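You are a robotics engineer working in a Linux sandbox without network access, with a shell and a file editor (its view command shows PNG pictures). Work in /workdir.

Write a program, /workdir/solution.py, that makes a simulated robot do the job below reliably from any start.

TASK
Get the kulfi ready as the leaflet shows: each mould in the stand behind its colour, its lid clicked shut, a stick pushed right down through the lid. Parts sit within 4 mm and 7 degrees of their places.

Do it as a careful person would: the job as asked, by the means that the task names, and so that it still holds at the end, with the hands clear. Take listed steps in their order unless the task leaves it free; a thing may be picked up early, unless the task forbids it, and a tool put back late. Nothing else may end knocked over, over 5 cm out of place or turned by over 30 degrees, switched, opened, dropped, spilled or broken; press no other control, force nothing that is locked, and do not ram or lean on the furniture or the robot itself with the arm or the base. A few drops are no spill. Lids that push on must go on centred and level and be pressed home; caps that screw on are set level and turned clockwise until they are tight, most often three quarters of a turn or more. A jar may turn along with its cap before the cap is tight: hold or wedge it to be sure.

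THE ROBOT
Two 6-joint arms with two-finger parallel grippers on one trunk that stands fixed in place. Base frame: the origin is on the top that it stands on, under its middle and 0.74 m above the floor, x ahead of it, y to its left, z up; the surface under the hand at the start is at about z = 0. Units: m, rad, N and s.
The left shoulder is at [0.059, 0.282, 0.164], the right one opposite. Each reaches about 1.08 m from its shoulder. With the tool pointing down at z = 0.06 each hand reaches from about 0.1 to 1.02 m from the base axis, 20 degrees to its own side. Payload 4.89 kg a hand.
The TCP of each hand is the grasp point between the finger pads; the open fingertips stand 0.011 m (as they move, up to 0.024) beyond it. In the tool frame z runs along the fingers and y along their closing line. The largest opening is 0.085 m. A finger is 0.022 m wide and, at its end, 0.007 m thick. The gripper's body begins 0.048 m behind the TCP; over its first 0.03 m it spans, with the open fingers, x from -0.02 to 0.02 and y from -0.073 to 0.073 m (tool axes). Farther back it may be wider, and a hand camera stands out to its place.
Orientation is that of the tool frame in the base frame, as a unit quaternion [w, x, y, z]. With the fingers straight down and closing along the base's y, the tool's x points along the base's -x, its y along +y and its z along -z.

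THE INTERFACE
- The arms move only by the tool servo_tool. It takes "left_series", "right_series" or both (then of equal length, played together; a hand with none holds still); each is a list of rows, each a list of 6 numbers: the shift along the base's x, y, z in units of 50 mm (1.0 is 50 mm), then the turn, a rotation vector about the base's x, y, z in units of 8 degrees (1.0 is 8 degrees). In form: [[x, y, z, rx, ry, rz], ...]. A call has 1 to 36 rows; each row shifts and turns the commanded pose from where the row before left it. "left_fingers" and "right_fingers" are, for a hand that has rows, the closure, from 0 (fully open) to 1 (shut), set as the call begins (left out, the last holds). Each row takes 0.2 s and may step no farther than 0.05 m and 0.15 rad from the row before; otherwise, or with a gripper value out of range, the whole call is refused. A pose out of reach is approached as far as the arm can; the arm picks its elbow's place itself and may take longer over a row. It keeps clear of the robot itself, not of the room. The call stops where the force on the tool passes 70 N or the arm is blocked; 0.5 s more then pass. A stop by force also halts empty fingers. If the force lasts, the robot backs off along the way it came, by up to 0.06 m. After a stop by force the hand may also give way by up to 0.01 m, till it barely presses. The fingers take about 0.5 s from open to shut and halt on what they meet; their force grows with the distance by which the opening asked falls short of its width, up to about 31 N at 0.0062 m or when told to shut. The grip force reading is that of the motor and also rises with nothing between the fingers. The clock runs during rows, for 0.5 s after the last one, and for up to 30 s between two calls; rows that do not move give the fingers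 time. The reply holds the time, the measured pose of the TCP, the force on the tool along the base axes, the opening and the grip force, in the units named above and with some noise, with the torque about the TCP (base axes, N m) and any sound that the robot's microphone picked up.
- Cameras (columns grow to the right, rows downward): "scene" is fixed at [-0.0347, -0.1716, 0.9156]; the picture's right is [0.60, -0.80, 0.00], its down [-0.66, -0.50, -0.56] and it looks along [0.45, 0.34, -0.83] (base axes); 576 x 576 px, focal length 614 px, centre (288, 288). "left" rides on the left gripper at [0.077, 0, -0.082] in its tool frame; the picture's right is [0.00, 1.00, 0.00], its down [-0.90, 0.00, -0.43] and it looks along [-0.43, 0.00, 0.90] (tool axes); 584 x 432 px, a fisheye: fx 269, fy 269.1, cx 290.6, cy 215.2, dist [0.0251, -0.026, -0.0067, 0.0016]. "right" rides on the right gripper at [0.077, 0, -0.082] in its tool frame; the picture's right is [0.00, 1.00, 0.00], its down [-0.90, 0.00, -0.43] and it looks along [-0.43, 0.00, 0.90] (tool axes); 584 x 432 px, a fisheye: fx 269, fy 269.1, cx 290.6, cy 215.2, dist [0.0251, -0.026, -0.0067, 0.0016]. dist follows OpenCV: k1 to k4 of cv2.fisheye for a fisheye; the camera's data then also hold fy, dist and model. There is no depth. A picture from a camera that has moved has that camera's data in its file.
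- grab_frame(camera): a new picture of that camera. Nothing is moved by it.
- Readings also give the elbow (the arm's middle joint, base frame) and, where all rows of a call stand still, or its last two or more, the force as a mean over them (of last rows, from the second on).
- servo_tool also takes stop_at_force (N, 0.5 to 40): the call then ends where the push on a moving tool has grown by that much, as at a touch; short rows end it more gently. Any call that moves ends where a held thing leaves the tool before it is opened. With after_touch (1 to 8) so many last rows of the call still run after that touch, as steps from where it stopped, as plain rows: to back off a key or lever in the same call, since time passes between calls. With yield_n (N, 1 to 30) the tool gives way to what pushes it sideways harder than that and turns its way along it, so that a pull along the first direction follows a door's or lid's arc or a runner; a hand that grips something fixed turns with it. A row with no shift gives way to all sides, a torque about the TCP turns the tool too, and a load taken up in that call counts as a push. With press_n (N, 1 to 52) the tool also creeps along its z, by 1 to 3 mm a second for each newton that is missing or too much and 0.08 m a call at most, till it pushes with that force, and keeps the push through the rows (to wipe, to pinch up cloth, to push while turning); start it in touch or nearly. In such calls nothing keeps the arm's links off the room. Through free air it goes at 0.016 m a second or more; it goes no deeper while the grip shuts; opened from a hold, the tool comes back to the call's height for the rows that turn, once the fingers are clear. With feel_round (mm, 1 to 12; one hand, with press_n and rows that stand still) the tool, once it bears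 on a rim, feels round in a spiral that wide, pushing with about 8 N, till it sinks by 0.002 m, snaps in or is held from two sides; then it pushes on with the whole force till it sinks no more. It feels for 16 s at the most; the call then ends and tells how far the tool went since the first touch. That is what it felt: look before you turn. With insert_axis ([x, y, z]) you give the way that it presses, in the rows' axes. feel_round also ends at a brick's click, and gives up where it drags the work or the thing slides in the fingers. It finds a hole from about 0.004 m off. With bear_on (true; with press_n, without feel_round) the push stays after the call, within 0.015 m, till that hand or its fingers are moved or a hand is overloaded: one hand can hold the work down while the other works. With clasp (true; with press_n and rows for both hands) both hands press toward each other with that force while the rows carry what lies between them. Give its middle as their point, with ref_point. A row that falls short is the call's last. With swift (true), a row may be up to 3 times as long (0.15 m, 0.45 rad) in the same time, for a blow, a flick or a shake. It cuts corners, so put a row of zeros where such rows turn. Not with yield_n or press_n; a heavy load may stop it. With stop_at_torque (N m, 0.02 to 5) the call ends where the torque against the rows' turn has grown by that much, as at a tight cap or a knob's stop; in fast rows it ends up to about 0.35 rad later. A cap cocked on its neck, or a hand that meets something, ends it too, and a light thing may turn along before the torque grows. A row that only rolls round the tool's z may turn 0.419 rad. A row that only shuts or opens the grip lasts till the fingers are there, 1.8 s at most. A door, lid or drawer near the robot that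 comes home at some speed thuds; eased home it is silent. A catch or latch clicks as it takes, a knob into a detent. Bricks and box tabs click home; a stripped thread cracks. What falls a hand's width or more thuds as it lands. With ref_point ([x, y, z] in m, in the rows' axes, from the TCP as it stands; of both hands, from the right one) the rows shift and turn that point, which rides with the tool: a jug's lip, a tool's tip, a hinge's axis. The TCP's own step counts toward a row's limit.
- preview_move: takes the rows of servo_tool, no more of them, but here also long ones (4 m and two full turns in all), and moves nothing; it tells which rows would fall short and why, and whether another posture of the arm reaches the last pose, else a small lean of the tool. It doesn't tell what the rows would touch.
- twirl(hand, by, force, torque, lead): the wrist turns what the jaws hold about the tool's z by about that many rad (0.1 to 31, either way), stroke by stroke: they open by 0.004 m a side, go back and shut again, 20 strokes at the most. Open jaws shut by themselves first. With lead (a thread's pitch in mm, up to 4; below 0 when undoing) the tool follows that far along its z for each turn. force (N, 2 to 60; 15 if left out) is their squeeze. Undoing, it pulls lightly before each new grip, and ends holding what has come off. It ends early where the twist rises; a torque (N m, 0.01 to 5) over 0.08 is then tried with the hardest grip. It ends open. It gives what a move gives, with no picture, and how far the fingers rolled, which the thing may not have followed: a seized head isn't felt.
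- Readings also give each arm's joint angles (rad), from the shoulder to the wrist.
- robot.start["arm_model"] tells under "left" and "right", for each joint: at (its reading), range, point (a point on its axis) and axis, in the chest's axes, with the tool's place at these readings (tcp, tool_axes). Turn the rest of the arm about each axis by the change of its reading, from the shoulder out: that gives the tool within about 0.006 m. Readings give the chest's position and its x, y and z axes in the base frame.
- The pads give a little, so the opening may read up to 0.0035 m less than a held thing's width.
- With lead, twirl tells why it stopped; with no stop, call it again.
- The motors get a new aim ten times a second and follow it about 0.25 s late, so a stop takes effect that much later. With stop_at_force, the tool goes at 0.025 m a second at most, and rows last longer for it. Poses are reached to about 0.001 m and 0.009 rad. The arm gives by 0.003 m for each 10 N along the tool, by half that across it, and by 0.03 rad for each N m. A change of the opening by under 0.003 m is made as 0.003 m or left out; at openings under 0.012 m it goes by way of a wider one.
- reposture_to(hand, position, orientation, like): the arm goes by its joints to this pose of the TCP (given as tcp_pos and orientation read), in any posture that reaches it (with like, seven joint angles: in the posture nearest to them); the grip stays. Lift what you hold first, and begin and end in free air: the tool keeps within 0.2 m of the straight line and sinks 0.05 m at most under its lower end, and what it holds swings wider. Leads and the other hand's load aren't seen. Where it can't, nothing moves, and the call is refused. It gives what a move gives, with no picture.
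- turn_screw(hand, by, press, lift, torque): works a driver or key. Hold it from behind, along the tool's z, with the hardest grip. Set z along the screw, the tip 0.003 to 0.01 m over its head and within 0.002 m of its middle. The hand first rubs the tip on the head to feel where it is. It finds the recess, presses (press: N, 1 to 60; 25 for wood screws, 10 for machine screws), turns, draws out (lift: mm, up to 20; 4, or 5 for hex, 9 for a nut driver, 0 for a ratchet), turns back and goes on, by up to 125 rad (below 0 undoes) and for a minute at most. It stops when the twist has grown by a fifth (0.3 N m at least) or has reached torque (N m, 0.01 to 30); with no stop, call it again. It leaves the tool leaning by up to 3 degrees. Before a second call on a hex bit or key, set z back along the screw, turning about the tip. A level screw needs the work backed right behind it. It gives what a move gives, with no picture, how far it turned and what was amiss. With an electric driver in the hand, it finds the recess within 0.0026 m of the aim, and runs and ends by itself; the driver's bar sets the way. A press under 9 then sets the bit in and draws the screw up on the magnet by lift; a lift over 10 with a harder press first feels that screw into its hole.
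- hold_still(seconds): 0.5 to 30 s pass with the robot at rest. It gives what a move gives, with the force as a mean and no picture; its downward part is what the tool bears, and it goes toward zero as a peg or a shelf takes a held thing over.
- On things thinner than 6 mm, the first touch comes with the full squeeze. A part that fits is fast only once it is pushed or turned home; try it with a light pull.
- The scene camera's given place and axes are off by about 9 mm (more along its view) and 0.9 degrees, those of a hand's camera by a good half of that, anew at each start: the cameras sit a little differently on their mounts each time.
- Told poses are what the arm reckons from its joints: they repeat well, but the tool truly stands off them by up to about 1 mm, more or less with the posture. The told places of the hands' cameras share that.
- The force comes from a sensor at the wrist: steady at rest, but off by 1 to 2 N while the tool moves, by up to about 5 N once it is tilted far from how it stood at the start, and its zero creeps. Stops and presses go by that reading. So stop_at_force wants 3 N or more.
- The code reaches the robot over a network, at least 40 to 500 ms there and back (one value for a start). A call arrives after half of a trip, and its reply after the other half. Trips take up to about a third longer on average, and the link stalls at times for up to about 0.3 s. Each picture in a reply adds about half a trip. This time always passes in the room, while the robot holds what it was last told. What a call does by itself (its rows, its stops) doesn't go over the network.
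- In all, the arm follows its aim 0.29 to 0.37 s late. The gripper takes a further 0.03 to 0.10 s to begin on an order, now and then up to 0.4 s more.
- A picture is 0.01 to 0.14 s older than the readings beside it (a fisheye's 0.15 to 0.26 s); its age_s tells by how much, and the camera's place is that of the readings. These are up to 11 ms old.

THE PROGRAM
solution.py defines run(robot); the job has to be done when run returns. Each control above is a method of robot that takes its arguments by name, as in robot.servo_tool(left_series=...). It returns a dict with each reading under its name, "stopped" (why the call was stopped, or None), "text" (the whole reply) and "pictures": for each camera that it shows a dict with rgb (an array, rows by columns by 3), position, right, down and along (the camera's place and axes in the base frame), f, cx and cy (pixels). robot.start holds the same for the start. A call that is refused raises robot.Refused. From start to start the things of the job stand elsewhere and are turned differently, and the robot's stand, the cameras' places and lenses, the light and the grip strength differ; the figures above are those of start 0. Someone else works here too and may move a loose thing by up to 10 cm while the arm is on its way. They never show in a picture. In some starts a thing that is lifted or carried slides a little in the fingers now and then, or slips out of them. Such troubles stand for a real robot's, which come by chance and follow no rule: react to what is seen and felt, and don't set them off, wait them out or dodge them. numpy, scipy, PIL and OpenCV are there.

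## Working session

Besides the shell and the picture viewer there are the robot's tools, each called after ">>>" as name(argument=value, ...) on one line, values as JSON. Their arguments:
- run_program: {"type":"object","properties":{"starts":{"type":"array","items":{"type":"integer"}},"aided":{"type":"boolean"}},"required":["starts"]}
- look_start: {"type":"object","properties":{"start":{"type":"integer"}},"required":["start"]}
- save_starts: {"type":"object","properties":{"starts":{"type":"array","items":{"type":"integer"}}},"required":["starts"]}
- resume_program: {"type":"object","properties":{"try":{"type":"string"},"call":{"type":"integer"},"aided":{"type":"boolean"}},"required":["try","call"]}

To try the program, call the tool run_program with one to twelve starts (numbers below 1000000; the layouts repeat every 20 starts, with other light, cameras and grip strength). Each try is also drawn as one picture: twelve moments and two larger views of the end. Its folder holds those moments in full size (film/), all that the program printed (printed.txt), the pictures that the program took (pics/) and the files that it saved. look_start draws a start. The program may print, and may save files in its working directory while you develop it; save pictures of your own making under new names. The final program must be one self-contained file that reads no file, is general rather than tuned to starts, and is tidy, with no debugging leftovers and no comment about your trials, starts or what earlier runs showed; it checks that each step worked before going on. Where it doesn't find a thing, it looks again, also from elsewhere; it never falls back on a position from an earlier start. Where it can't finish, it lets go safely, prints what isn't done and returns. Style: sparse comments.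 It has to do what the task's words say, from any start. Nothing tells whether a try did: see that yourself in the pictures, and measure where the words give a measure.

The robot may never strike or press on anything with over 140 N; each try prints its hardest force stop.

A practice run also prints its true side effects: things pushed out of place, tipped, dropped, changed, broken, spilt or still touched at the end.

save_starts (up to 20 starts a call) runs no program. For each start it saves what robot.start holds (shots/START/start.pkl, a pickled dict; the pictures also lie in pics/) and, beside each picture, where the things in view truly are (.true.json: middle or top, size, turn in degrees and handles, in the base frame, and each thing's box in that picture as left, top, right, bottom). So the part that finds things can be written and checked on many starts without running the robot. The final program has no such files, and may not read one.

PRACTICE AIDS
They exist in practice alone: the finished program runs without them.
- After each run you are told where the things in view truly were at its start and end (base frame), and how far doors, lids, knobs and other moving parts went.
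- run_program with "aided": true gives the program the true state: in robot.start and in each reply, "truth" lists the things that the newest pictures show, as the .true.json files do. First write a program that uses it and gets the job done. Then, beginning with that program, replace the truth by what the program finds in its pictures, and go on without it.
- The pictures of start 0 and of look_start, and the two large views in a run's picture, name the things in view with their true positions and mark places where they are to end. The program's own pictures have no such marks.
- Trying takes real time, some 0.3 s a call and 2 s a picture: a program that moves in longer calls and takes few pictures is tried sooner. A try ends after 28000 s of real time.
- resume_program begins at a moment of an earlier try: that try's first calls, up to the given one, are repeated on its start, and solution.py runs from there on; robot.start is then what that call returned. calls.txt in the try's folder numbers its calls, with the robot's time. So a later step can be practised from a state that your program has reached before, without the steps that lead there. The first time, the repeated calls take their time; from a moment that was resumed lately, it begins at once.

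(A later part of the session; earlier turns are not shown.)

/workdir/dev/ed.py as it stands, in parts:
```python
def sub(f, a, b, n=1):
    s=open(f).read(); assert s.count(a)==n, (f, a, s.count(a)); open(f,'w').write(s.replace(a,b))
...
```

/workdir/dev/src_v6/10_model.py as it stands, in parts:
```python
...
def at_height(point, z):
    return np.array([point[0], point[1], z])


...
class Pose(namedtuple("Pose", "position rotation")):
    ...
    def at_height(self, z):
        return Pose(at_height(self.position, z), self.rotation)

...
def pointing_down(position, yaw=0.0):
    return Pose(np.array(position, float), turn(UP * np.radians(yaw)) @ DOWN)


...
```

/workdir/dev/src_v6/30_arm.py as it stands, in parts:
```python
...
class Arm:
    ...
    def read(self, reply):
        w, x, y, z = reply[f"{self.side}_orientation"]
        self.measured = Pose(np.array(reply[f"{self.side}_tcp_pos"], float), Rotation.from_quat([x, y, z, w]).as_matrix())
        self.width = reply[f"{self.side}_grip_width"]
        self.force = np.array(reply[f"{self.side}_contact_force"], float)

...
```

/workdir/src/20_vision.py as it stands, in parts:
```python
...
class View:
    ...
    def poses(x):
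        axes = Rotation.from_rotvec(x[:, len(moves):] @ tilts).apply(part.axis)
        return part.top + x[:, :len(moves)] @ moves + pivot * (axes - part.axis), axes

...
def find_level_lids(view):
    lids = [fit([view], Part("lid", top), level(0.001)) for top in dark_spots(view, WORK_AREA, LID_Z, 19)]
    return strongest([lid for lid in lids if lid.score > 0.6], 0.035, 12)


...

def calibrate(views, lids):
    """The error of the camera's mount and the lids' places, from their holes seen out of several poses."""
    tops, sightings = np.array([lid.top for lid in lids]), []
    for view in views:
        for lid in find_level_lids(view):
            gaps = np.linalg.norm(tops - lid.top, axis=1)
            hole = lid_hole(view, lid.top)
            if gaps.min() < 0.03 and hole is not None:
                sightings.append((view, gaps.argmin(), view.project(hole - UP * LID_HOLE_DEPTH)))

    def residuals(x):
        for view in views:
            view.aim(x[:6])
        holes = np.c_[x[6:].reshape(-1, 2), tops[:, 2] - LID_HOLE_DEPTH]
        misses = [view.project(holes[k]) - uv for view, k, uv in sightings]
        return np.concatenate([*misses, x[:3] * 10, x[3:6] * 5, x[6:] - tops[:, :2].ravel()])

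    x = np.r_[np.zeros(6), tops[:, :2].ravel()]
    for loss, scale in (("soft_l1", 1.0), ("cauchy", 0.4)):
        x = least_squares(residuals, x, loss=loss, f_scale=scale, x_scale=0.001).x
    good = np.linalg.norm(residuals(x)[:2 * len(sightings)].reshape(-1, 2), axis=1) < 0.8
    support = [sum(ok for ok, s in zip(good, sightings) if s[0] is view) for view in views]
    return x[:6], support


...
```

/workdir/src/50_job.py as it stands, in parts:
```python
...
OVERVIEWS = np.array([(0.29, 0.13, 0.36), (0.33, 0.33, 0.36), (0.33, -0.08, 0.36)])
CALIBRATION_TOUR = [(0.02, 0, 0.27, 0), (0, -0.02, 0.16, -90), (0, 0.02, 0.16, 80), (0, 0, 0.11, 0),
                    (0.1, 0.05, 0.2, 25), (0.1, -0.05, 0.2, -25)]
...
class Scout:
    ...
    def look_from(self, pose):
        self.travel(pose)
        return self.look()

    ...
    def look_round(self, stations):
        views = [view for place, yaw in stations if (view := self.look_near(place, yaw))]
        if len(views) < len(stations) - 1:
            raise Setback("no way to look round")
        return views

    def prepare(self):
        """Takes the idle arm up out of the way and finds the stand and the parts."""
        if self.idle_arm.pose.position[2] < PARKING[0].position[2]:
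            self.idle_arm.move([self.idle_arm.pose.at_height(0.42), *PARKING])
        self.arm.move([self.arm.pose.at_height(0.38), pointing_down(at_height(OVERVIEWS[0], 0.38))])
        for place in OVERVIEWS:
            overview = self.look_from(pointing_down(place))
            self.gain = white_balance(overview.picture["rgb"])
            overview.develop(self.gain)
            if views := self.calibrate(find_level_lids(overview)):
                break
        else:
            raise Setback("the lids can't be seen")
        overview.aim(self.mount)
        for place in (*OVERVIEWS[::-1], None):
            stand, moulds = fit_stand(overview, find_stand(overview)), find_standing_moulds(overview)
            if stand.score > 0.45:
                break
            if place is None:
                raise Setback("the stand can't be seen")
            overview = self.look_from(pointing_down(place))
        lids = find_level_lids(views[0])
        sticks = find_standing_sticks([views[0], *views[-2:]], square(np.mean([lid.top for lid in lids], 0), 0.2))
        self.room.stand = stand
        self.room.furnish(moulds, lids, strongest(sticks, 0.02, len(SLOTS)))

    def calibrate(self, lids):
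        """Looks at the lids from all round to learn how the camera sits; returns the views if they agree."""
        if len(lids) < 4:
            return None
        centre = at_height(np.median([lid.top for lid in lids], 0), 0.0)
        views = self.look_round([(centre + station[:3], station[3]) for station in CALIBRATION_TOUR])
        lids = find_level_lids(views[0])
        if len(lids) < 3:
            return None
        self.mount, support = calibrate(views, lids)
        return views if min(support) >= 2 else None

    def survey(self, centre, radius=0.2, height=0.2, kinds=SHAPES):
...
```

View /workdir/dev/m1.png

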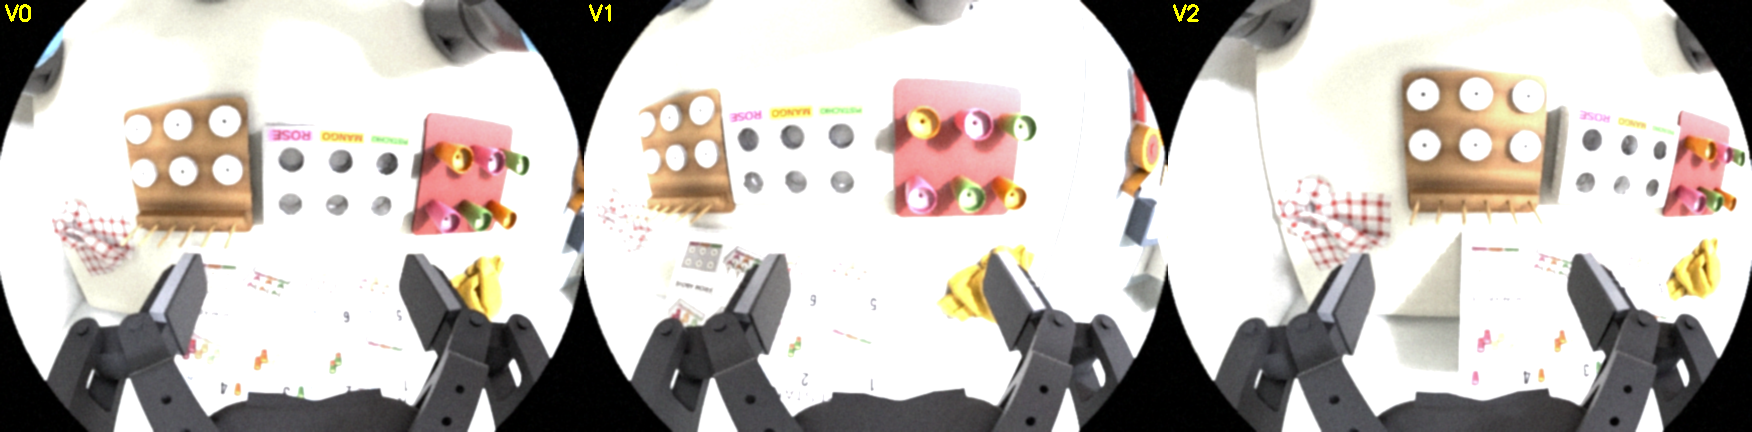

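```bash
cd /workdir && python3 - <<'E'
exec(open('/workdir/dev/ed.py').read())
sub(J,'''        if len(lids) < 4:
            return None
        centre = at_height(np.median([lid.top for lid in lids], 0), 0.0)
        views = self.look_round([(centre + station[:3], station[3]) for station in CALIBRATION_TOUR])
        lids = find_level_lids(views[0])
        if len(lids) < 3:
            return None
        self.mount, support = calibrate(views, lids)
        return views if min(support) >= 2 else None
''','''        if 0 < len(lids) < 4:
            x, y, _ = lids[0].top
            lids = find_level_lids(self.look_from(pointing_down((min(x + 0.04, OVERVIEWS[0, 0]), y, 0.2))))
        if len(lids) < 4:
            return None
        centre = at_height(np.median([lid.top for lid in lids], 0), 0.0)
        views = self.look_round([(centre + station[:3], station[3]) for station in CALIBRATION_TOUR])
        self.mount, support = calibrate(views)
        return views if sum(count >= 2 for count in support) >= len(CALIBRATION_TOUR) - 1 else None
''')
sub(J,'''        lids = find_level_lids(views[0])
        sticks =''','''        lids = max(map(find_level_lids, views), key=len)
        sticks =''')
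sub(V,'''def calibrate(views, lids):
    """The error of the camera's mount and the lids' places, from their holes seen out of several poses."""
    tops, sightings = np.array([lid.top for lid in lids]), []
    for view in views:
        for lid in find_level_lids(view):
''','''def calibrate(views):
    """The error of the camera's mount, by the lids' holes seen out of several poses, and how many agree in each."""
    found = [find_level_lids(view) for view in views]
    tops, sightings = np.array([lid.top for lid in max(found, key=len)]).reshape(-1, 3), []
    for view, lids in zip(views, found):
        for lid in lids:
''')
E
sed -n '/^def calibrate/,/^def rim_middle/p' src/20_vision.py; sed -n '/    def prepare/,/    def survey/p' src/50_job.py
```

```text
def calibrate(views):
    """The error of the camera's mount, by the lids' holes seen out of several poses, and how many agree in each."""
    found = [find_level_lids(view) for view in views]
    tops, sightings = np.array([lid.top for lid in max(found, key=len)]).reshape(-1, 3), []
    for view, lids in zip(views, found):
        for lid in lids:
            gaps = np.linalg.norm(tops - lid.top, axis=1)
            hole = lid_hole(view, lid.top)
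            if gaps.min() < 0.03 and hole is not None:
                sightings.append((view, gaps.argmin(), view.project(hole - UP * LID_HOLE_DEPTH)))

    def residuals(x):
        for view in views:
            view.aim(x[:6])
        holes = np.c_[x[6:].reshape(-1, 2), tops[:, 2] - LID_HOLE_DEPTH]
        misses = [view.project(holes[k]) - uv for view, k, uv in sightings]
        return np.concatenate([*misses, x[:3] * 10, x[3:6] * 5, x[6:] - tops[:, :2].ravel()])

    x = np.r_[np.zeros(6), tops[:, :2].ravel()]
    for loss, scale in (("soft_l1", 1.0), ("cauchy", 0.4)):
        x = least_squares(residuals, x, loss=loss, f_scale=scale, x_scale=0.001).x
    good = np.linalg.norm(residuals(x)[:2 * len(sightings)].reshape(-1, 2), axis=1) < 0.8
    support = [sum(ok for ok, s in zip(good, sightings) if s[0] is view) for view in views]
    return x[:6], support


def rim_middle(view, top):
    def prepare(self):
        """Takes the idle arm up out of the way and finds the stand and the parts."""
        if self.idle_arm.pose.position[2] < PARKING[0].position[2]:
            self.idle_arm.move([self.idle_arm.pose.at_height(0.42), *PARKING])
        self.arm.move([self.arm.pose.at_height(0.38), pointing_down(at_height(OVERVIEWS[0], 0.38))])
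        for place in OVERVIEWS:
            overview = self.look_from(pointing_down(place))
            self.gain = white_balance(overview.picture["rgb"])
            overview.develop(self.gain)
            if views := self.calibrate(find_level_lids(overview)):
                break
        else:
            raise Setback("the lids can't be seen")
        overview.aim(self.mount)
        for place in (*OVERVIEWS[::-1], None):
            stand, moulds = fit_stand(overview, find_stand(overview)), find_standing_moulds(overview)
            if stand.score > 0.45:
                break
            if place is None:
                raise Setback("the stand can't be seen")
            overview = self.look_from(pointing_down(place))
        lids = max(map(find_level_lids, views), key=len)
        sticks = find_standing_sticks([views[0], *views[-2:]], square(np.mean([lid.top for lid in lids], 0), 0.2))
        self.room.stand = stand
        self.room.furnish(moulds, lids, strongest(sticks, 0.02, len(SLOTS)))

    def calibrate(self, lids):
        """Looks at the lids from all round to learn how the camera sits; returns the views if they agree."""
        if 0 < len(lids) < 4:
            x, y, _ = lids[0].top
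            lids = find_level_lids(self.look_from(pointing_down((min(x + 0.04, OVERVIEWS[0, 0]), y, 0.2))))
        if len(lids) < 4:
            return None
        centre = at_height(np.median([lid.top for lid in lids], 0), 0.0)
        views = self.look_round([(centre + station[:3], station[3]) for station in CALIBRATION_TOUR])
        self.mount, support = calibrate(views)
        return views if sum(count >= 2 for count in support) >= len(CALIBRATION_TOUR) - 1 else None

    def survey(self, centre, radius=0.2, height=0.2, kinds=SHAPES):
```

```bash
cd /workdir && ls && cat build.sh && wc -l src/*.py && diff -r src dev/src_v6
```

```text
build.sh
dev
pics
runs
shots
solution.py
src
start0
#!/bin/sh
cd /workdir
if [ "$1" = final ]; then cat src/[1-8]*.py > solution.py; else cat src/[1-9]*.py > solution.py; fi
python3 -c "import ast;ast.parse(open('/workdir/solution.py').read())" && wc -l solution.py
  247 src/10_model.py
  569 src/20_vision.py
  107 src/30_arm.py
  234 src/40_room.py
  637 src/50_job.py
  112 src/90_dev.py
 1906 total
diff -r src/20_vision.py dev/src_v6/20_vision.py
21,24c21,23
<         raw = self.picture["rgb"].astype(np.float32)
<         clipped, balanced = ramp(raw, 240, 252), raw * np.float32(gain / 255)
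<         self.rgb = cv2.GaussianBlur(balanced + clipped * (balanced.max(-1, keepdims=True) - balanced), (0, 0), 0.7)
<         self.glare, self.tints = cv2.blur(clipped.max(-1), (3, 3)), {}
---
>         raw = self.picture["rgb"].astype(np.float32) * np.float32(gain / 255)
>         self.rgb = cv2.GaussianBlur(raw, (0, 0), 0.7)
>         self.tints = {}
77,81c76,78
<                 middle, full, none, pale, rich, drift = TINTS[kind]
<                 off = (hue - middle + 180) % 360 - 180
<                 off -= self.glare * np.clip(off, *sorted((0, drift)))
<                 saturation *= 1 + self.glare * abs(drift) / 30
<                 tint = ramp(np.abs(off), none, full) * ramp(saturation, pale, rich) * ramp(value, 0.02, 0.06)
---
>                 middle, full, none, pale, rich = TINTS[kind]
>                 tint = ramp(np.abs((hue - middle + 180) % 360 - 180), none, full)
>                 tint *= ramp(saturation, pale, rich) * ramp(value, 0.02, 0.06)
92,94c89,91
< # hue's middle, its full and outer half-width, the saturations at which it starts and fully counts, its drift in glare
< TINTS = {"green": (100, 28, 48, 0.08, 0.2, -20), "orange": (30, 9, 17, 0.38, 0.7, 25),
<          "pink": (332, 15, 24, 0.1, 0.22, -30), "stick": (35, 8, 16, 0.14, 0.3, 8)}
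---
> # hue's middle, its full and its outer half-width, the saturations at which it starts and fully counts
> TINTS = {"green": (100, 28, 48, 0.08, 0.2), "orange": (30, 9, 17, 0.38, 0.7), "pink": (332, 15, 24, 0.1, 0.22),
>          "stick": (35, 8, 16, 0.14, 0.3)}
394,399c391,395
< def calibrate(views):
<     """The error of the camera's mount, by the lids' holes seen out of several poses, and how many agree in each."""
<     found = [find_level_lids(view) for view in views]
<     tops, sightings = np.array([lid.top for lid in max(found, key=len)]).reshape(-1, 3), []
<     for view, lids in zip(views, found):
<         for lid in lids:
---
> def calibrate(views, lids):
>     """The error of the camera's mount and the lids' places, from their holes seen out of several poses."""
>     tops, sightings = np.array([lid.top for lid in lids]), []
>     for view in views:
>         for lid in find_level_lids(view):
diff -r src/50_job.py dev/src_v6/50_job.py
120c120
<         lids = max(map(find_level_lids, views), key=len)
---
>         lids = find_level_lids(views[0])
127,129d126
<         if 0 < len(lids) < 4:
<             x, y, _ = lids[0].top
<             lids = find_level_lids(self.look_from(pointing_down((min(x + 0.04, OVERVIEWS[0, 0]), y, 0.2))))
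134,135c131,135
<         self.mount, support = calibrate(views)
<         return views if sum(count >= 2 for count in support) >= len(CALIBRATION_TOUR) - 1 else None
---
>         lids = find_level_lids(views[0])
>         if len(lids) < 3:
>             return None
>         self.mount, support = calibrate(views, lids)
>         return views if min(support) >= 2 else None
```

```bash
cd /workdir && cat src/10_model.py
```

```text
"""Kulfi job: moulds into the stand, lids clicked shut, sticks pushed down. The left arm works by its hand camera."""
import re
from collections import Counter, namedtuple
from itertools import combinations, pairwise, permutations, product

import cv2
import numpy as np
from scipy import ndimage
from scipy.optimize import least_squares
from scipy.spatial.transform import Rotation

Shape = namedtuple("Shape", "top_radius foot_radius length lip")
MOULD = Shape(0.021, 0.015, 0.074, 0.0015)
ABOVE_PLATE = Shape(0.021, 0.018, 0.038, 0.0015)
LID = Shape(0.0238, 0.0238, 0.0126, 0.0003)
STICK = Shape(0.0025, 0.0025, 0.110, 0.0)
COLOURS = ("green", "orange", "pink")
SHAPES = {"green": MOULD, "orange": MOULD, "pink": MOULD, "lid": LID, "stick": STICK}

# how far from its top a part is gripped, how far from the fingertips, and how high they stay over the floor
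Grip = namedtuple("Grip", "depth from_tip margin")
GRIPS = {**dict.fromkeys(COLOURS, Grip(0.004, 0.022, 0.002)), "lid": Grip(0.0063, 0.009, 0.0012),
         "stick": Grip(0.012, 0.024, 0.0005)}

BOARD_Z, PLATE_Z, HOLDER_Z = 0.009, 0.044, 0.034
SEATED_RIM_Z, SHUT_LID_Z, SUNK_STICK_Z = 0.082, 0.085, 0.138
LID_Z, LID_HOLE_DEPTH = 0.022, 0.0015
PLATE_HALF = np.array([0.118, 0.080])
COLUMNS, ROWS, HOLE_RADIUS = (-0.075, 0.0, 0.075), (0.045, -0.027), 0.019
LABEL_ROW, LABEL_HALF = -0.065, np.array([0.034, 0.009])

SLOTS = list(product(COLOURS, range(len(ROWS))))
EMPTY, MOULD_IN, LID_ON, LID_SHUT, STICK_IN, DONE = range(6)
LEAFLET_SLOPE, LEAFLET_TOP, LEAFLET_HALF, LEAFLET_DOUBT = 0.56, 0.29, 0.25, 0.06
WALL_X, WALL_Y = 0.68, -0.45

SURE = {**dict.fromkeys(COLOURS, 0.45), "lid": 0.55, "stick": 0.33}
LID_TIPS_UPRIGHT = 60
REST_TILTS = {**dict.fromkeys(COLOURS, (0, 85.4, 180)), "lid": (0, LID_TIPS_UPRIGHT, 90, 180), "stick": (90, 55)}

AHEAD, UP = np.array([1.0, 0.0, 0.0]), np.array([0.0, 0.0, 1.0])
DOWN = np.diag([-1.0, 1.0, -1.0])
OPEN, STIFFNESS, MOST_SLANT = 0.085, 2900, 62
ARM_BASE, WRIST_OFFSET, WRIST_LENGTH = np.array([0.06, 0.42, 0.0]), 0.137, 0.242
SHOULDER_Z, HOUSING = 0.164, Shape(0.06, 0.06, 0.215, 0.0)
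SHOULDER = np.array([[radius * np.sin(angle), -out, SHOULDER_Z - radius * np.cos(angle)]
                     for radius, end in ((0.088, 0.185), (0.06, 0.215))
                     for angle in np.linspace(-1.2, 1.2, 11) for out in np.linspace(0.085, end, 8)])
CAMERA = np.array([0.077, 0.0, -0.082])
WORK_AREA = np.array([[0.04, -0.42], [0.62, 0.72]])


def unit(v):
    return v / (np.linalg.norm(v, axis=-1, keepdims=True) + 1e-12)


def turn(rotvec):
    return Rotation.from_rotvec(rotvec).as_matrix()


def swing(a, b):
    """The rotation vector of the shortest turn from direction a to direction b."""
    normal = np.cross(a, b)
    return unit(normal) * np.arctan2(np.linalg.norm(normal), a @ b)


def heading(angle):
    return np.stack([np.cos(angle), np.sin(angle), np.zeros_like(angle)], -1)


def at_height(point, z):
    return np.array([point[0], point[1], z])


def apart(a, b):
    return float(np.hypot(a[0] - b[0], a[1] - b[1]))


def ramp(value, low, high):
    return np.clip((value - low) / (high - low), 0, 1)


def grid(low, high, step, z):
    x, y = np.meshgrid(np.arange(low[0], high[0], step), np.arange(low[1], high[1], step), indexing="ij")
    return np.stack([x, y, np.full_like(x, z)], -1)


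class Setback(Exception):
    """A step didn't go as planned."""


class Pose(namedtuple("Pose", "position rotation")):
    @property
    def radius(self):
        return apart(self.position, ARM_BASE)

    def moved(self, shift):
        return Pose(self.position + shift, self.rotation)

    def at_height(self, z):
        return Pose(at_height(self.position, z), self.rotation)

    def twisted(self, angle):
        return Pose(self.position, turn(UP * angle) @ self.rotation)

    def arm_plane(self):
        """The angle of the arm's first joint."""
        x, y, _ = self.position - WRIST_LENGTH * self.rotation[:, 2] - ARM_BASE
        return np.arctan2(y, x) + np.arcsin(min(WRIST_OFFSET / np.hypot(x, y), 1))

    def coordinates(self):
        """Position, lean and twist; the twist is counted so that the wrist's last joint never wraps round."""
        lean, plane = swing(-UP, self.rotation[:, 2]), self.arm_plane()
        upright = turn(-lean) @ self.rotation @ DOWN
        twist = (np.arctan2(upright[1, 0], upright[0, 0]) - plane + np.pi) % (2 * np.pi) - np.pi + plane
        return np.r_[self.position, lean, twist]

    @staticmethod
    def of(coordinates):
        return Pose(coordinates[:3], turn(coordinates[3:6]) @ turn(UP * coordinates[6]) @ DOWN)


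def pointing_down(position, yaw=0.0):
    return Pose(np.array(position, float), turn(UP * np.radians(yaw)) @ DOWN)


class Part:
    """A mould, lid or stick: the middle of its top and its axis from foot to top."""

    def __init__(self, kind, top, axis=UP, score=0.0, shape=None):
        self.kind, self.shape, self.score = kind, shape or SHAPES[kind], score
        self.top, self.axis = np.array(top, float), unit(np.array(axis, float))

    @property
    def foot(self):
        return self.top - self.axis * self.shape.length

    @property
    def middle(self):
        return self.top - self.axis * self.shape.length / 2

    @property
    def tilt(self):
        return float(np.degrees(np.arccos(np.clip(self.axis[2], -1, 1))))

    @property
    def is_level(self):
        return abs(self.axis[2]) > 1 - 1e-8

    @property
    def sure(self):
        """The score from which it counts as seen; only an upright lid shows a really dark hole."""
        return SURE[self.kind] - 0.1 * (self.kind == "lid" and self.axis[2] < 0.5)

    @property
    def floor(self):
        return float(self.surface(24)[:, 2].min())

    def moved(self, shift):
        return Part(self.kind, self.top + shift, self.axis, self.score, self.shape)

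    def flipped(self):
        return Part(self.kind, self.foot, -self.axis, self.score)

    def carried(self, pose):
        return Part(self.kind, pose.position + pose.rotation @ self.top, pose.rotation @ self.axis, self.score)

    def relative(self, pose):
        return Part(self.kind, (self.top - pose.position) @ pose.rotation, self.axis @ pose.rotation, self.score)

    def distance(self, points):
        offset = points - self.foot
        along = offset @ self.axis
        across = np.sqrt(np.maximum((offset ** 2).sum(-1) - along ** 2, 0))
        top, foot, length, _ = self.shape
        side = across - np.interp(along, [0, length], [foot, top])
        end = np.abs(along - length / 2) - length / 2
        return np.hypot(np.maximum(side, 0), np.maximum(end, 0)) + np.minimum(np.maximum(side, end), 0)

    def surface(self, count=12):
        side = unit(np.cross(self.axis, [0.6, 0.7, 0.39]))
        angle = np.linspace(0, 2 * np.pi, count, endpoint=False)[:, None]
        ring = np.cos(angle) * side + np.sin(angle) * np.cross(self.axis, side)
        top, foot, length, _ = self.shape
        levels = np.linspace(0, 1, int(length / 0.02) + 2)
        return np.concatenate([self.foot + self.axis * length * s + ring * (foot + (top - foot) * s) for s in levels])


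def resting(kind, spot, axis):
    """A part with that axis that rests on the floor with its middle over the spot."""
    part = Part(kind, spot, axis)
    return part.moved(spot - at_height(part.middle, part.floor))


def tipped(tilt, bearing):
    return heading(bearing) * np.sin(np.radians(tilt)) + UP * np.cos(np.radians(tilt))


class Box:
    def __init__(self, x, y, yaw, half, height):
        self.pose, self.half, self.height = np.array([x, y, yaw]), np.array(half), height

    @property
    def middle(self):
        return at_height(self.pose, self.height)

    def distance(self, points):
        local = (points - at_height(self.pose, 0.0)) @ turn(UP * self.pose[2])
        excess = np.abs(local) - [*self.half, self.height]
        return np.linalg.norm(np.maximum(excess, 0), axis=-1) + np.minimum(excess.max(-1), 0)


class Stand(Box):
    """The stand, with the colours of its labels along its own x."""

    def __init__(self, pose, colours, score=0.0):
        super().__init__(*pose, PLATE_HALF, PLATE_Z)
        self.colours, self.score = tuple(colours), score

    def place(self, slot, z):
        colour, row = slot
        local = np.array([[COLUMNS[self.colours.index(colour)], ROWS[row]]])
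        return at_height(on_plate(self.pose[None], local)[0, 0], z)


def on_plate(poses, local):
    c, s = np.cos(poses[:, 2:]), np.sin(poses[:, 2:])
    x = poses[:, :1] + c * local[:, 0] - s * local[:, 1]
    y = poses[:, 1:2] + s * local[:, 0] + c * local[:, 1]
    return np.stack([x, y, np.full_like(x, PLATE_Z)], -1)


def fingertip(gap):
    """How far the fingertips stand beyond the TCP; the fingers swing on 57 mm links."""
    return np.sqrt(0.0572 ** 2 - (gap / 2 - 0.0055) ** 2) - 0.0329


def finger_blocks(gap):
    """Corner pairs of blocks in the tool frame that cover one finger and half of the palm."""
    inner, tip = gap / 2, fingertip(gap)
    return np.array([
        [[-0.011, inner, tip - 0.038], [0.011, inner + 0.0075, tip]],
        [[-0.009, inner, tip - 0.040], [0.009, inner + 0.014, tip - 0.012]],
        [[-0.018, inner - 0.002, tip - 0.056], [0.018, inner + 0.028, tip - 0.036]],
        [[-0.020, inner / 2, -0.060], [0.020, max(inner + 0.031, 0.048), tip - 0.054]],
        [[-0.020, 0.0, -0.095], [0.020, max(inner + 0.031, 0.066), -0.050]],
    ])
```

```bash
cd /workdir && sed -n 1,300p src/20_vision.py
```

```text
# ---------------------------------------------------------------- pictures

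class View:
    """A picture of the hand camera, white-balanced, with the camera's pose corrected by the mount's error."""

    def __init__(self, picture, mount, gain, pose, gap):
        self.picture, self.pose, self.gap = picture, pose, gap
        self.told = Rotation.from_matrix(np.array([picture[k] for k in ("right", "down", "along")]).T).as_matrix()
        self.focal = np.array([picture["f"], picture["fy"]])
        self.centre = np.array([picture["cx"], picture["cy"]])
        self.aim(mount)
        self.develop(gain)

    def aim(self, mount):
        self.eye = self.picture["position"] + self.told @ mount[:3]
        self.axes = self.told @ turn(mount[3:])

    def develop(self, gain):
        raw = self.picture["rgb"].astype(np.float32)
        clipped, balanced = ramp(raw, 240, 252), raw * np.float32(gain / 255)
        self.rgb = cv2.GaussianBlur(balanced + clipped * (balanced.max(-1, keepdims=True) - balanced), (0, 0), 0.7)
        self.glare, self.tints = cv2.blur(clipped.max(-1), (3, 3)), {}
        self.free = np.zeros(raw.shape[:2], np.float32)
        cv2.circle(self.free, tuple(int(c) for c in self.centre), int(1.04 * self.focal[0]), 1.0, -1)
        for (low, high), side in product(finger_blocks(self.gap), (1, -1)):
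            corners = np.array(list(product(*zip(low - 0.001, high + 0.001)))) * [1, side, 1]
            self.cover(self.pose.position + corners @ self.pose.rotation.T)
        body = np.array(list(product((-0.03, 0.04), (-0.04, 0.04), (-0.1, -0.075))))
        self.cover(self.pose.position + body @ self.pose.rotation.T)
        outward = heading(self.pose.arm_plane() - np.pi / 2)
        housing = Part("stick", ARM_BASE + UP * SHOULDER_Z + outward * HOUSING.length, outward, shape=HOUSING)
        for a, b in pairwise(housing.surface(24).reshape(-1, 24, 3)):
            self.cover(np.r_[a, b])

    def cover(self, points):
        if ((points - self.eye) @ self.axes[:, 2]).max() > 0:
            cv2.fillConvexPoly(self.free, cv2.convexHull(self.project(points).round().astype(np.int32)), 0.0)

    def without(self, parts):
        """This view with the pixels of the given parts left out."""
        view = object.__new__(View)
        view.__dict__.update(self.__dict__, free=self.free.copy())
        for part in parts:
            view.cover(part.surface(24))
        view.free = cv2.erode(view.free, np.ones((3, 3)))
        return view

    def project(self, points):
        local = (points - self.eye) @ self.axes
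        radius = np.hypot(local[..., 0], local[..., 1]) + 1e-9
        angle = np.minimum(np.arctan2(radius, local[..., 2]), 1.4)
        bent = angle * np.polyval([*self.picture["dist"][::-1], 1.0], angle * angle)
        return local[..., :2] * (bent / radius)[..., None] * self.focal + self.centre

    @staticmethod
    def pixels(image, uv):
        flat = np.ascontiguousarray(uv, np.float32).reshape(-1, 2)
        padded = np.pad(flat, ((0, -len(flat) % 1024), (0, 0))).reshape(-1, 1024, 2)
        values = cv2.remap(image, padded, None, cv2.INTER_LINEAR)
        return values.reshape(-1, *image.shape[2:])[:len(flat)].reshape(uv.shape[:-1] + image.shape[2:])

    def meet(self, ray, z):
        return self.eye + ray * (z - self.eye[2]) / ray[2]

    def sample(self, image, points):
        return self.pixels(image, self.project(points))

    def tint(self, kind):
        """How much each pixel looks like that kind of part, from 0 to 1."""
        if kind not in self.tints:
            hue, saturation, value = cv2.split(cv2.cvtColor(cv2.GaussianBlur(self.rgb, (0, 0), 0.7), cv2.COLOR_RGB2HSV))
            if kind == "lid":
                tint = ramp(saturation, 0.3, 0.08) * ramp(value, 0.12, 0.3)
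            else:
                middle, full, none, pale, rich, drift = TINTS[kind]
                off = (hue - middle + 180) % 360 - 180
                off -= self.glare * np.clip(off, *sorted((0, drift)))
                saturation *= 1 + self.glare * abs(drift) / 30
                tint = ramp(np.abs(off), none, full) * ramp(saturation, pale, rich) * ramp(value, 0.02, 0.06)
            self.tints[kind] = tint.astype(np.float32)
        return self.tints[kind]

    def step(self, uv, normals, reach):
        """The strength of the colour step across an outline, from 0 to 1."""
        a, b = self.pixels(self.rgb, uv + reach * normals), self.pixels(self.rgb, uv - reach * normals)
        change = np.linalg.norm(a - b, axis=-1) / (0.15 + np.linalg.norm(a + b, axis=-1) / 2)
        return change / (change + 0.12 * np.sqrt(reach))


# hue's middle, its full and outer half-width, the saturations at which it starts and fully counts, its drift in glare
TINTS = {"green": (100, 28, 48, 0.08, 0.2, -20), "orange": (30, 9, 17, 0.38, 0.7, 25),
         "pink": (332, 15, 24, 0.1, 0.22, -30), "stick": (35, 8, 16, 0.14, 0.3, 8)}


def white_balance(rgb):
    """The gain that makes the palest things in a picture grey."""
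    pixels = rgb.reshape(-1, 3).astype(float)
    pixels = pixels[(pixels.max(1) < 250) & (pixels.min(1) > 20)]
    white = pixels[pixels[:, 2] >= np.percentile(pixels[:, 2], 95)].mean(0)
    return white.mean() / white


def maximise(score, start, spread, rounds=10, count=160):
    """Cross-entropy search for the best parameters near the start; score rates a batch of them."""
    random = np.random.default_rng(0)
    mean, covariance = np.array(start, float), np.diag(np.square(spread))
    for _ in range(rounds):
        trials = mean + random.standard_normal((count, len(mean))) @ np.linalg.cholesky(covariance).T
        trials[0] = mean
        best = trials[np.argsort(-score(trials))[:count // 8]]
        weights = np.linspace(2, 0.1, len(best))
        weights /= weights.sum()
        covariance = 0.2 * covariance + 0.8 * (best - mean).T * weights @ (best - mean)
        mean = weights @ best
    return mean


def weighted(values, weights):
    return (values * weights).sum(-1) / (weights.sum(-1) + 1e-9)


def outline(view, shape, tops, axes, count=32):
    """Pixels, outward normals and weights of the silhouette and of the inner edges, for a batch of poses."""
    top_radius, foot_radius, length, lip = shape
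    sight = view.eye - tops
    above = (sight * axes).sum(-1, keepdims=True)
    across = sight - above * axes
    near = unit(across + 1e-7)
    side = np.cross(axes, near)
    cone = (top_radius + (top_radius - foot_radius) / length * above) / np.linalg.norm(across + 1e-7, axis=-1)[:, None]
    limit = np.arccos(np.clip(cone, -1, 1))
    angle = (np.arange(count) + 0.5) * 2 * np.pi / count - np.pi
    ring = np.cos(angle)[:, None] * near[:, None] + np.sin(angle)[:, None] * side[:, None]
    wall = np.abs(angle) < limit
    feet = tops - length * axes
    pieces = []
    for centres, radius, inset, faces in ((tops, top_radius, lip, above > 0), (feet, foot_radius, 0, above < -length)):
        uv = view.project(centres[:, None] + (radius - inset * (wall & faces))[..., None] * ring)
        pieces.append((uv, (np.roll(uv, -1, 1) - np.roll(uv, 1, 1)) / 2, wall ^ faces, wall & faces))
    share = np.linspace(0.1, 0.9, 3 + int(count * length / 0.4))[:, None]
    for sign in (1, -1):
        out = np.cos(limit) * near + sign * np.sin(limit) * side
        uv = view.project((tops + top_radius * out)[:, None] * share + (feet + foot_radius * out)[:, None] * (1 - share))
        shown = np.broadcast_to(np.abs(cone) < 1, uv.shape[:2])
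        pieces.append((uv, np.gradient(uv, axis=1), shown, np.zeros_like(shown)))
    uv, tangents, outer, inner = (np.concatenate(p, 1) for p in zip(*pieces))
    lengths = np.linalg.norm(tangents, axis=-1) + 1e-9
    normals = tangents[..., ::-1] * [1, -1] / lengths[..., None]
    normals *= np.sign(((uv - view.project((tops + feet) / 2)[:, None]) * normals).sum(-1, keepdims=True))
    return uv, normals, lengths * outer, lengths * inner


def rate_outline(view, kind, shape, tops, axes, reach, count):
    """How well each pose fits the picture by its edges and its colour's border, and how much of it is in view."""
    uv, normals, outer, inner = outline(view, shape, tops, axes, count)
    free = view.pixels(view.free, uv)
    score = weighted(view.step(uv, normals, reach), (outer + inner) * free)
    if kind in COLOURS:
        tint, share = view.tint(kind), min(0.15 * reach, 0.6)
        border = view.pixels(tint, uv - (reach + 0.5) * normals) - view.pixels(tint, uv + (reach + 0.5) * normals)
        score = (1 - share) * score + share * weighted(border, outer * free)
    elif kind == "lid":
        score = 0.6 * score + rate_lid_face(view, tops, axes)
    return score, weighted(free, outer)


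def rate_lid_face(view, tops, axes):
    """How well a lid's face shows: white, with a dark hole, and with a bright rim only from below."""
    side = unit(np.cross(axes, [0.6, 0.7, 0.39]))
    x, y, _ = heading(np.arange(8) * np.pi / 4).T[..., None]
    ring = x * side[:, None] + y * np.cross(axes, side)[:, None]
    facing = (unit(view.eye - tops) * axes).sum(1)
    holes, faces = (tops - depth * axes for depth in (LID_HOLE_DEPTH, LID.length * (facing[:, None] < 0)))
    uv = view.project(np.stack([holes[:, None] + 0 * ring, holes[:, None] + 0.008 * ring,
                                faces[:, None] + 0.018 * ring, faces[:, None] + 0.022 * ring]))
    hole, round_hole, inside, rim = view.pixels(view.rgb, uv).mean(-1) + 0.01
    free = view.pixels(view.free, uv)
    dark = ramp(1 - hole[:, 0] / np.sort(round_hole, 1)[:, 2], 0, 1)
    hollow = weighted(ramp(rim / inside, 0.97, 1.1) - 0.5, free[3]) * -np.sign(facing) + 0.5
    body = view.project((tops - LID.length / 2 * axes)[:, None] + 0.016 * ring)
    white = weighted(view.pixels(view.tint("lid"), body), view.pixels(view.free, body))
    shown = free[0, :, 0] * ramp(np.abs(facing), 0.15, 0.45)
    return 0.1 + shown * (0.28 * dark + 0.12 * hollow - 0.1) - 0.3 * ramp(white, 0.9, 0.2)


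def streak(view, points, axes):
    """How much a thin bamboo-coloured line along the axes shows at the points; and whether they show."""
    side = unit(np.cross(points - view.eye, axes)) * 0.005
    uv = view.project(points)
    shift = view.project(points + side) - uv
    colours = np.array([view.pixels(view.rgb, uv + s * shift) for s in (0, 1, -1)])
    middle, left, right = colours
    ridge = np.sqrt(np.maximum(((middle - left) * (middle - right)).sum(-1), 0))
    ridge /= 0.1 + np.linalg.norm(middle, axis=-1)
    yellow = colours @ np.float32([-0.6, 1.6, -1]) / (colours[..., 0] + 0.05)
    bamboo = view.pixels(view.tint("stick"), uv) * ramp(yellow[0] - yellow[1:].max(0), -0.005, 0.03)
    return ridge / (ridge + 0.08) * bamboo, view.pixels(view.free, uv)


def rate_streak(view, tops, axes):
    """The same for sticks; the foot of an upright one is taken to be hidden."""
    upright = axes[:, 2:] > 0.9
    drops = np.linspace(0.003, np.where(upright, 0.075, STICK.length - 0.003)[:, 0], 14).T
    drops = np.c_[drops, np.tile([-0.004, -0.01, STICK.length + 0.004, STICK.length + 0.01], (len(tops), 1))]
    line, free = streak(view, tops[:, None] - drops[..., None] * axes[:, None], axes[:, None])
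    beyond = (line * free)[:, 14:] * np.where(upright, [1, 1, 0, 0], 1)
    return weighted(line[:, :14], free[:, :14]) - 0.1 * beyond.sum(1), free[:, :14].mean(1)


def rate(views, kind, tops, axes, reach=2.0, count=40, shape=None):
    """How well each pose fits the views that show it."""
    axes = np.broadcast_to(axes, tops.shape)
    scores, shown = np.array([rate_streak(view, tops, axes) if kind == "stick" else
                              rate_outline(view, kind, shape or SHAPES[kind], tops, axes, reach, count)
                              for view in views]).transpose(1, 0, 2)
    shown = ramp(shown, 0.15, 0.4)
    mean = (scores * shown).sum(0) / np.maximum(shown.sum(0), min(len(views), 2))
    return (2 * mean + np.minimum(np.where(shown > 0.9, scores, 1).min(0), mean)) / 3


def seen_in(views, part):
    return rate(views, part.kind, part.top[None], part.axis, shape=part.shape)[0]


def fit(views, part, moves, tilts=(), pivot=0.0):
    """Refits a part; it may have made the moves, and the tilts about a point that far under its top."""
    moves, tilts = np.reshape(moves, (-1, 3)), np.reshape(tilts, (-1, 3))

    def poses(x):
        axes = Rotation.from_rotvec(x[:, len(moves):] @ tilts).apply(part.axis)
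        return part.top + x[:, :len(moves)] @ moves + pivot * (axes - part.axis), axes

    def score(x, reach):
        return rate(views, part.kind, *poses(x), reach, shape=part.shape)

    size = len(moves) + len(tilts)
    x = maximise(lambda x: score(x, 2.5) - 0.002 * (x ** 2).sum(1), np.zeros(size), np.ones(size), 2 + size)
    x = maximise(lambda x: score(x, 1.0), x, np.full(size, 0.2), 3 + size)[None]
    tops, axes = poses(x)
    return Part(part.kind, tops[0], axes[0], float(score(x, 2.0)[0]), part.shape)


def fit_freely(views, part, spread):
    side = unit(np.cross(part.axis, [0.6, 0.7, 0.39]))
    tilts = np.array([side, np.cross(part.axis, side)]) * spread / max(part.shape.length / 2, 0.024)
    return fit(views, part, np.eye(3) * spread, tilts, part.shape.length / 2)


def in_sight(views, part):
    return sum(view.sample(view.free, part.surface()).mean() > 0.6 for view in views) >= 2


def square(centre, radius):
    return np.array([centre[:2] - radius, centre[:2] + radius])


def level(size):
    return np.eye(3)[:2] * size


def strongest(parts, spacing, most, lever=0.0):
    """The best parts that differ by the spacing; with a lever, their axes count too."""
    kept = []
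    for part in sorted(parts, key=lambda p: -p.score):
        if len(kept) < most and all(apart(part.middle, other.middle) + lever * np.linalg.norm(part.axis - other.axis)
                                    > spacing for other in kept):
            kept.append(part)
    return kept


# ---------------------------------------------------------------- the stand

def find_stand(view, colours=None):
    """The stand by its three labels in a row and by the grey plate behind them."""
    step = 0.003
    points = grid(*WORK_AREA, step, PLATE_Z)
    uv = view.project(points)
    free = view.pixels(view.free, uv)
    maps = {kind: cv2.blur(view.pixels(view.tint(kind), uv) * free, (3, 3)) for kind in (*COLOURS, "lid")}
    plate = [(x, y) for x in (-0.112, -0.0375, 0.0375, 0.112) for y in (-0.045, -0.02, 0.009, 0.04, 0.07)]
    plate += [(x, -0.05) for x in COLUMNS]

    def mean_at(image, local, yaw):
        shifts = on_plate(np.array([[0, 0, yaw]]), np.array(local))[0, :, :2] / step
        return np.mean([np.roll(image, (-round(i), -round(j)), (0, 1)) for i, j in shifts], 0)

    best = Stand(np.zeros(3), COLOURS, -1.0)
    for yaw in np.radians(np.arange(0, 360, 4)):
        grey = mean_at(maps["lid"], plate, yaw)
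        labels = {}
        for order in [colours] if colours else permutations(COLOURS):
            for kind, x in zip(order, COLUMNS):
                if (kind, x) not in labels:
                    strip = [(x + d, LABEL_ROW) for d in (-0.027, -0.009, 0.009, 0.027)]
                    labels[kind, x] = mean_at(maps[kind], strip, yaw)
            total = np.cbrt(np.prod([labels[key] + 0.02 for key in zip(order, COLUMNS)], 0)) * grey
            i, j = np.unravel_index(total.argmax(), total.shape)
            if total[i, j] > best.score:
```

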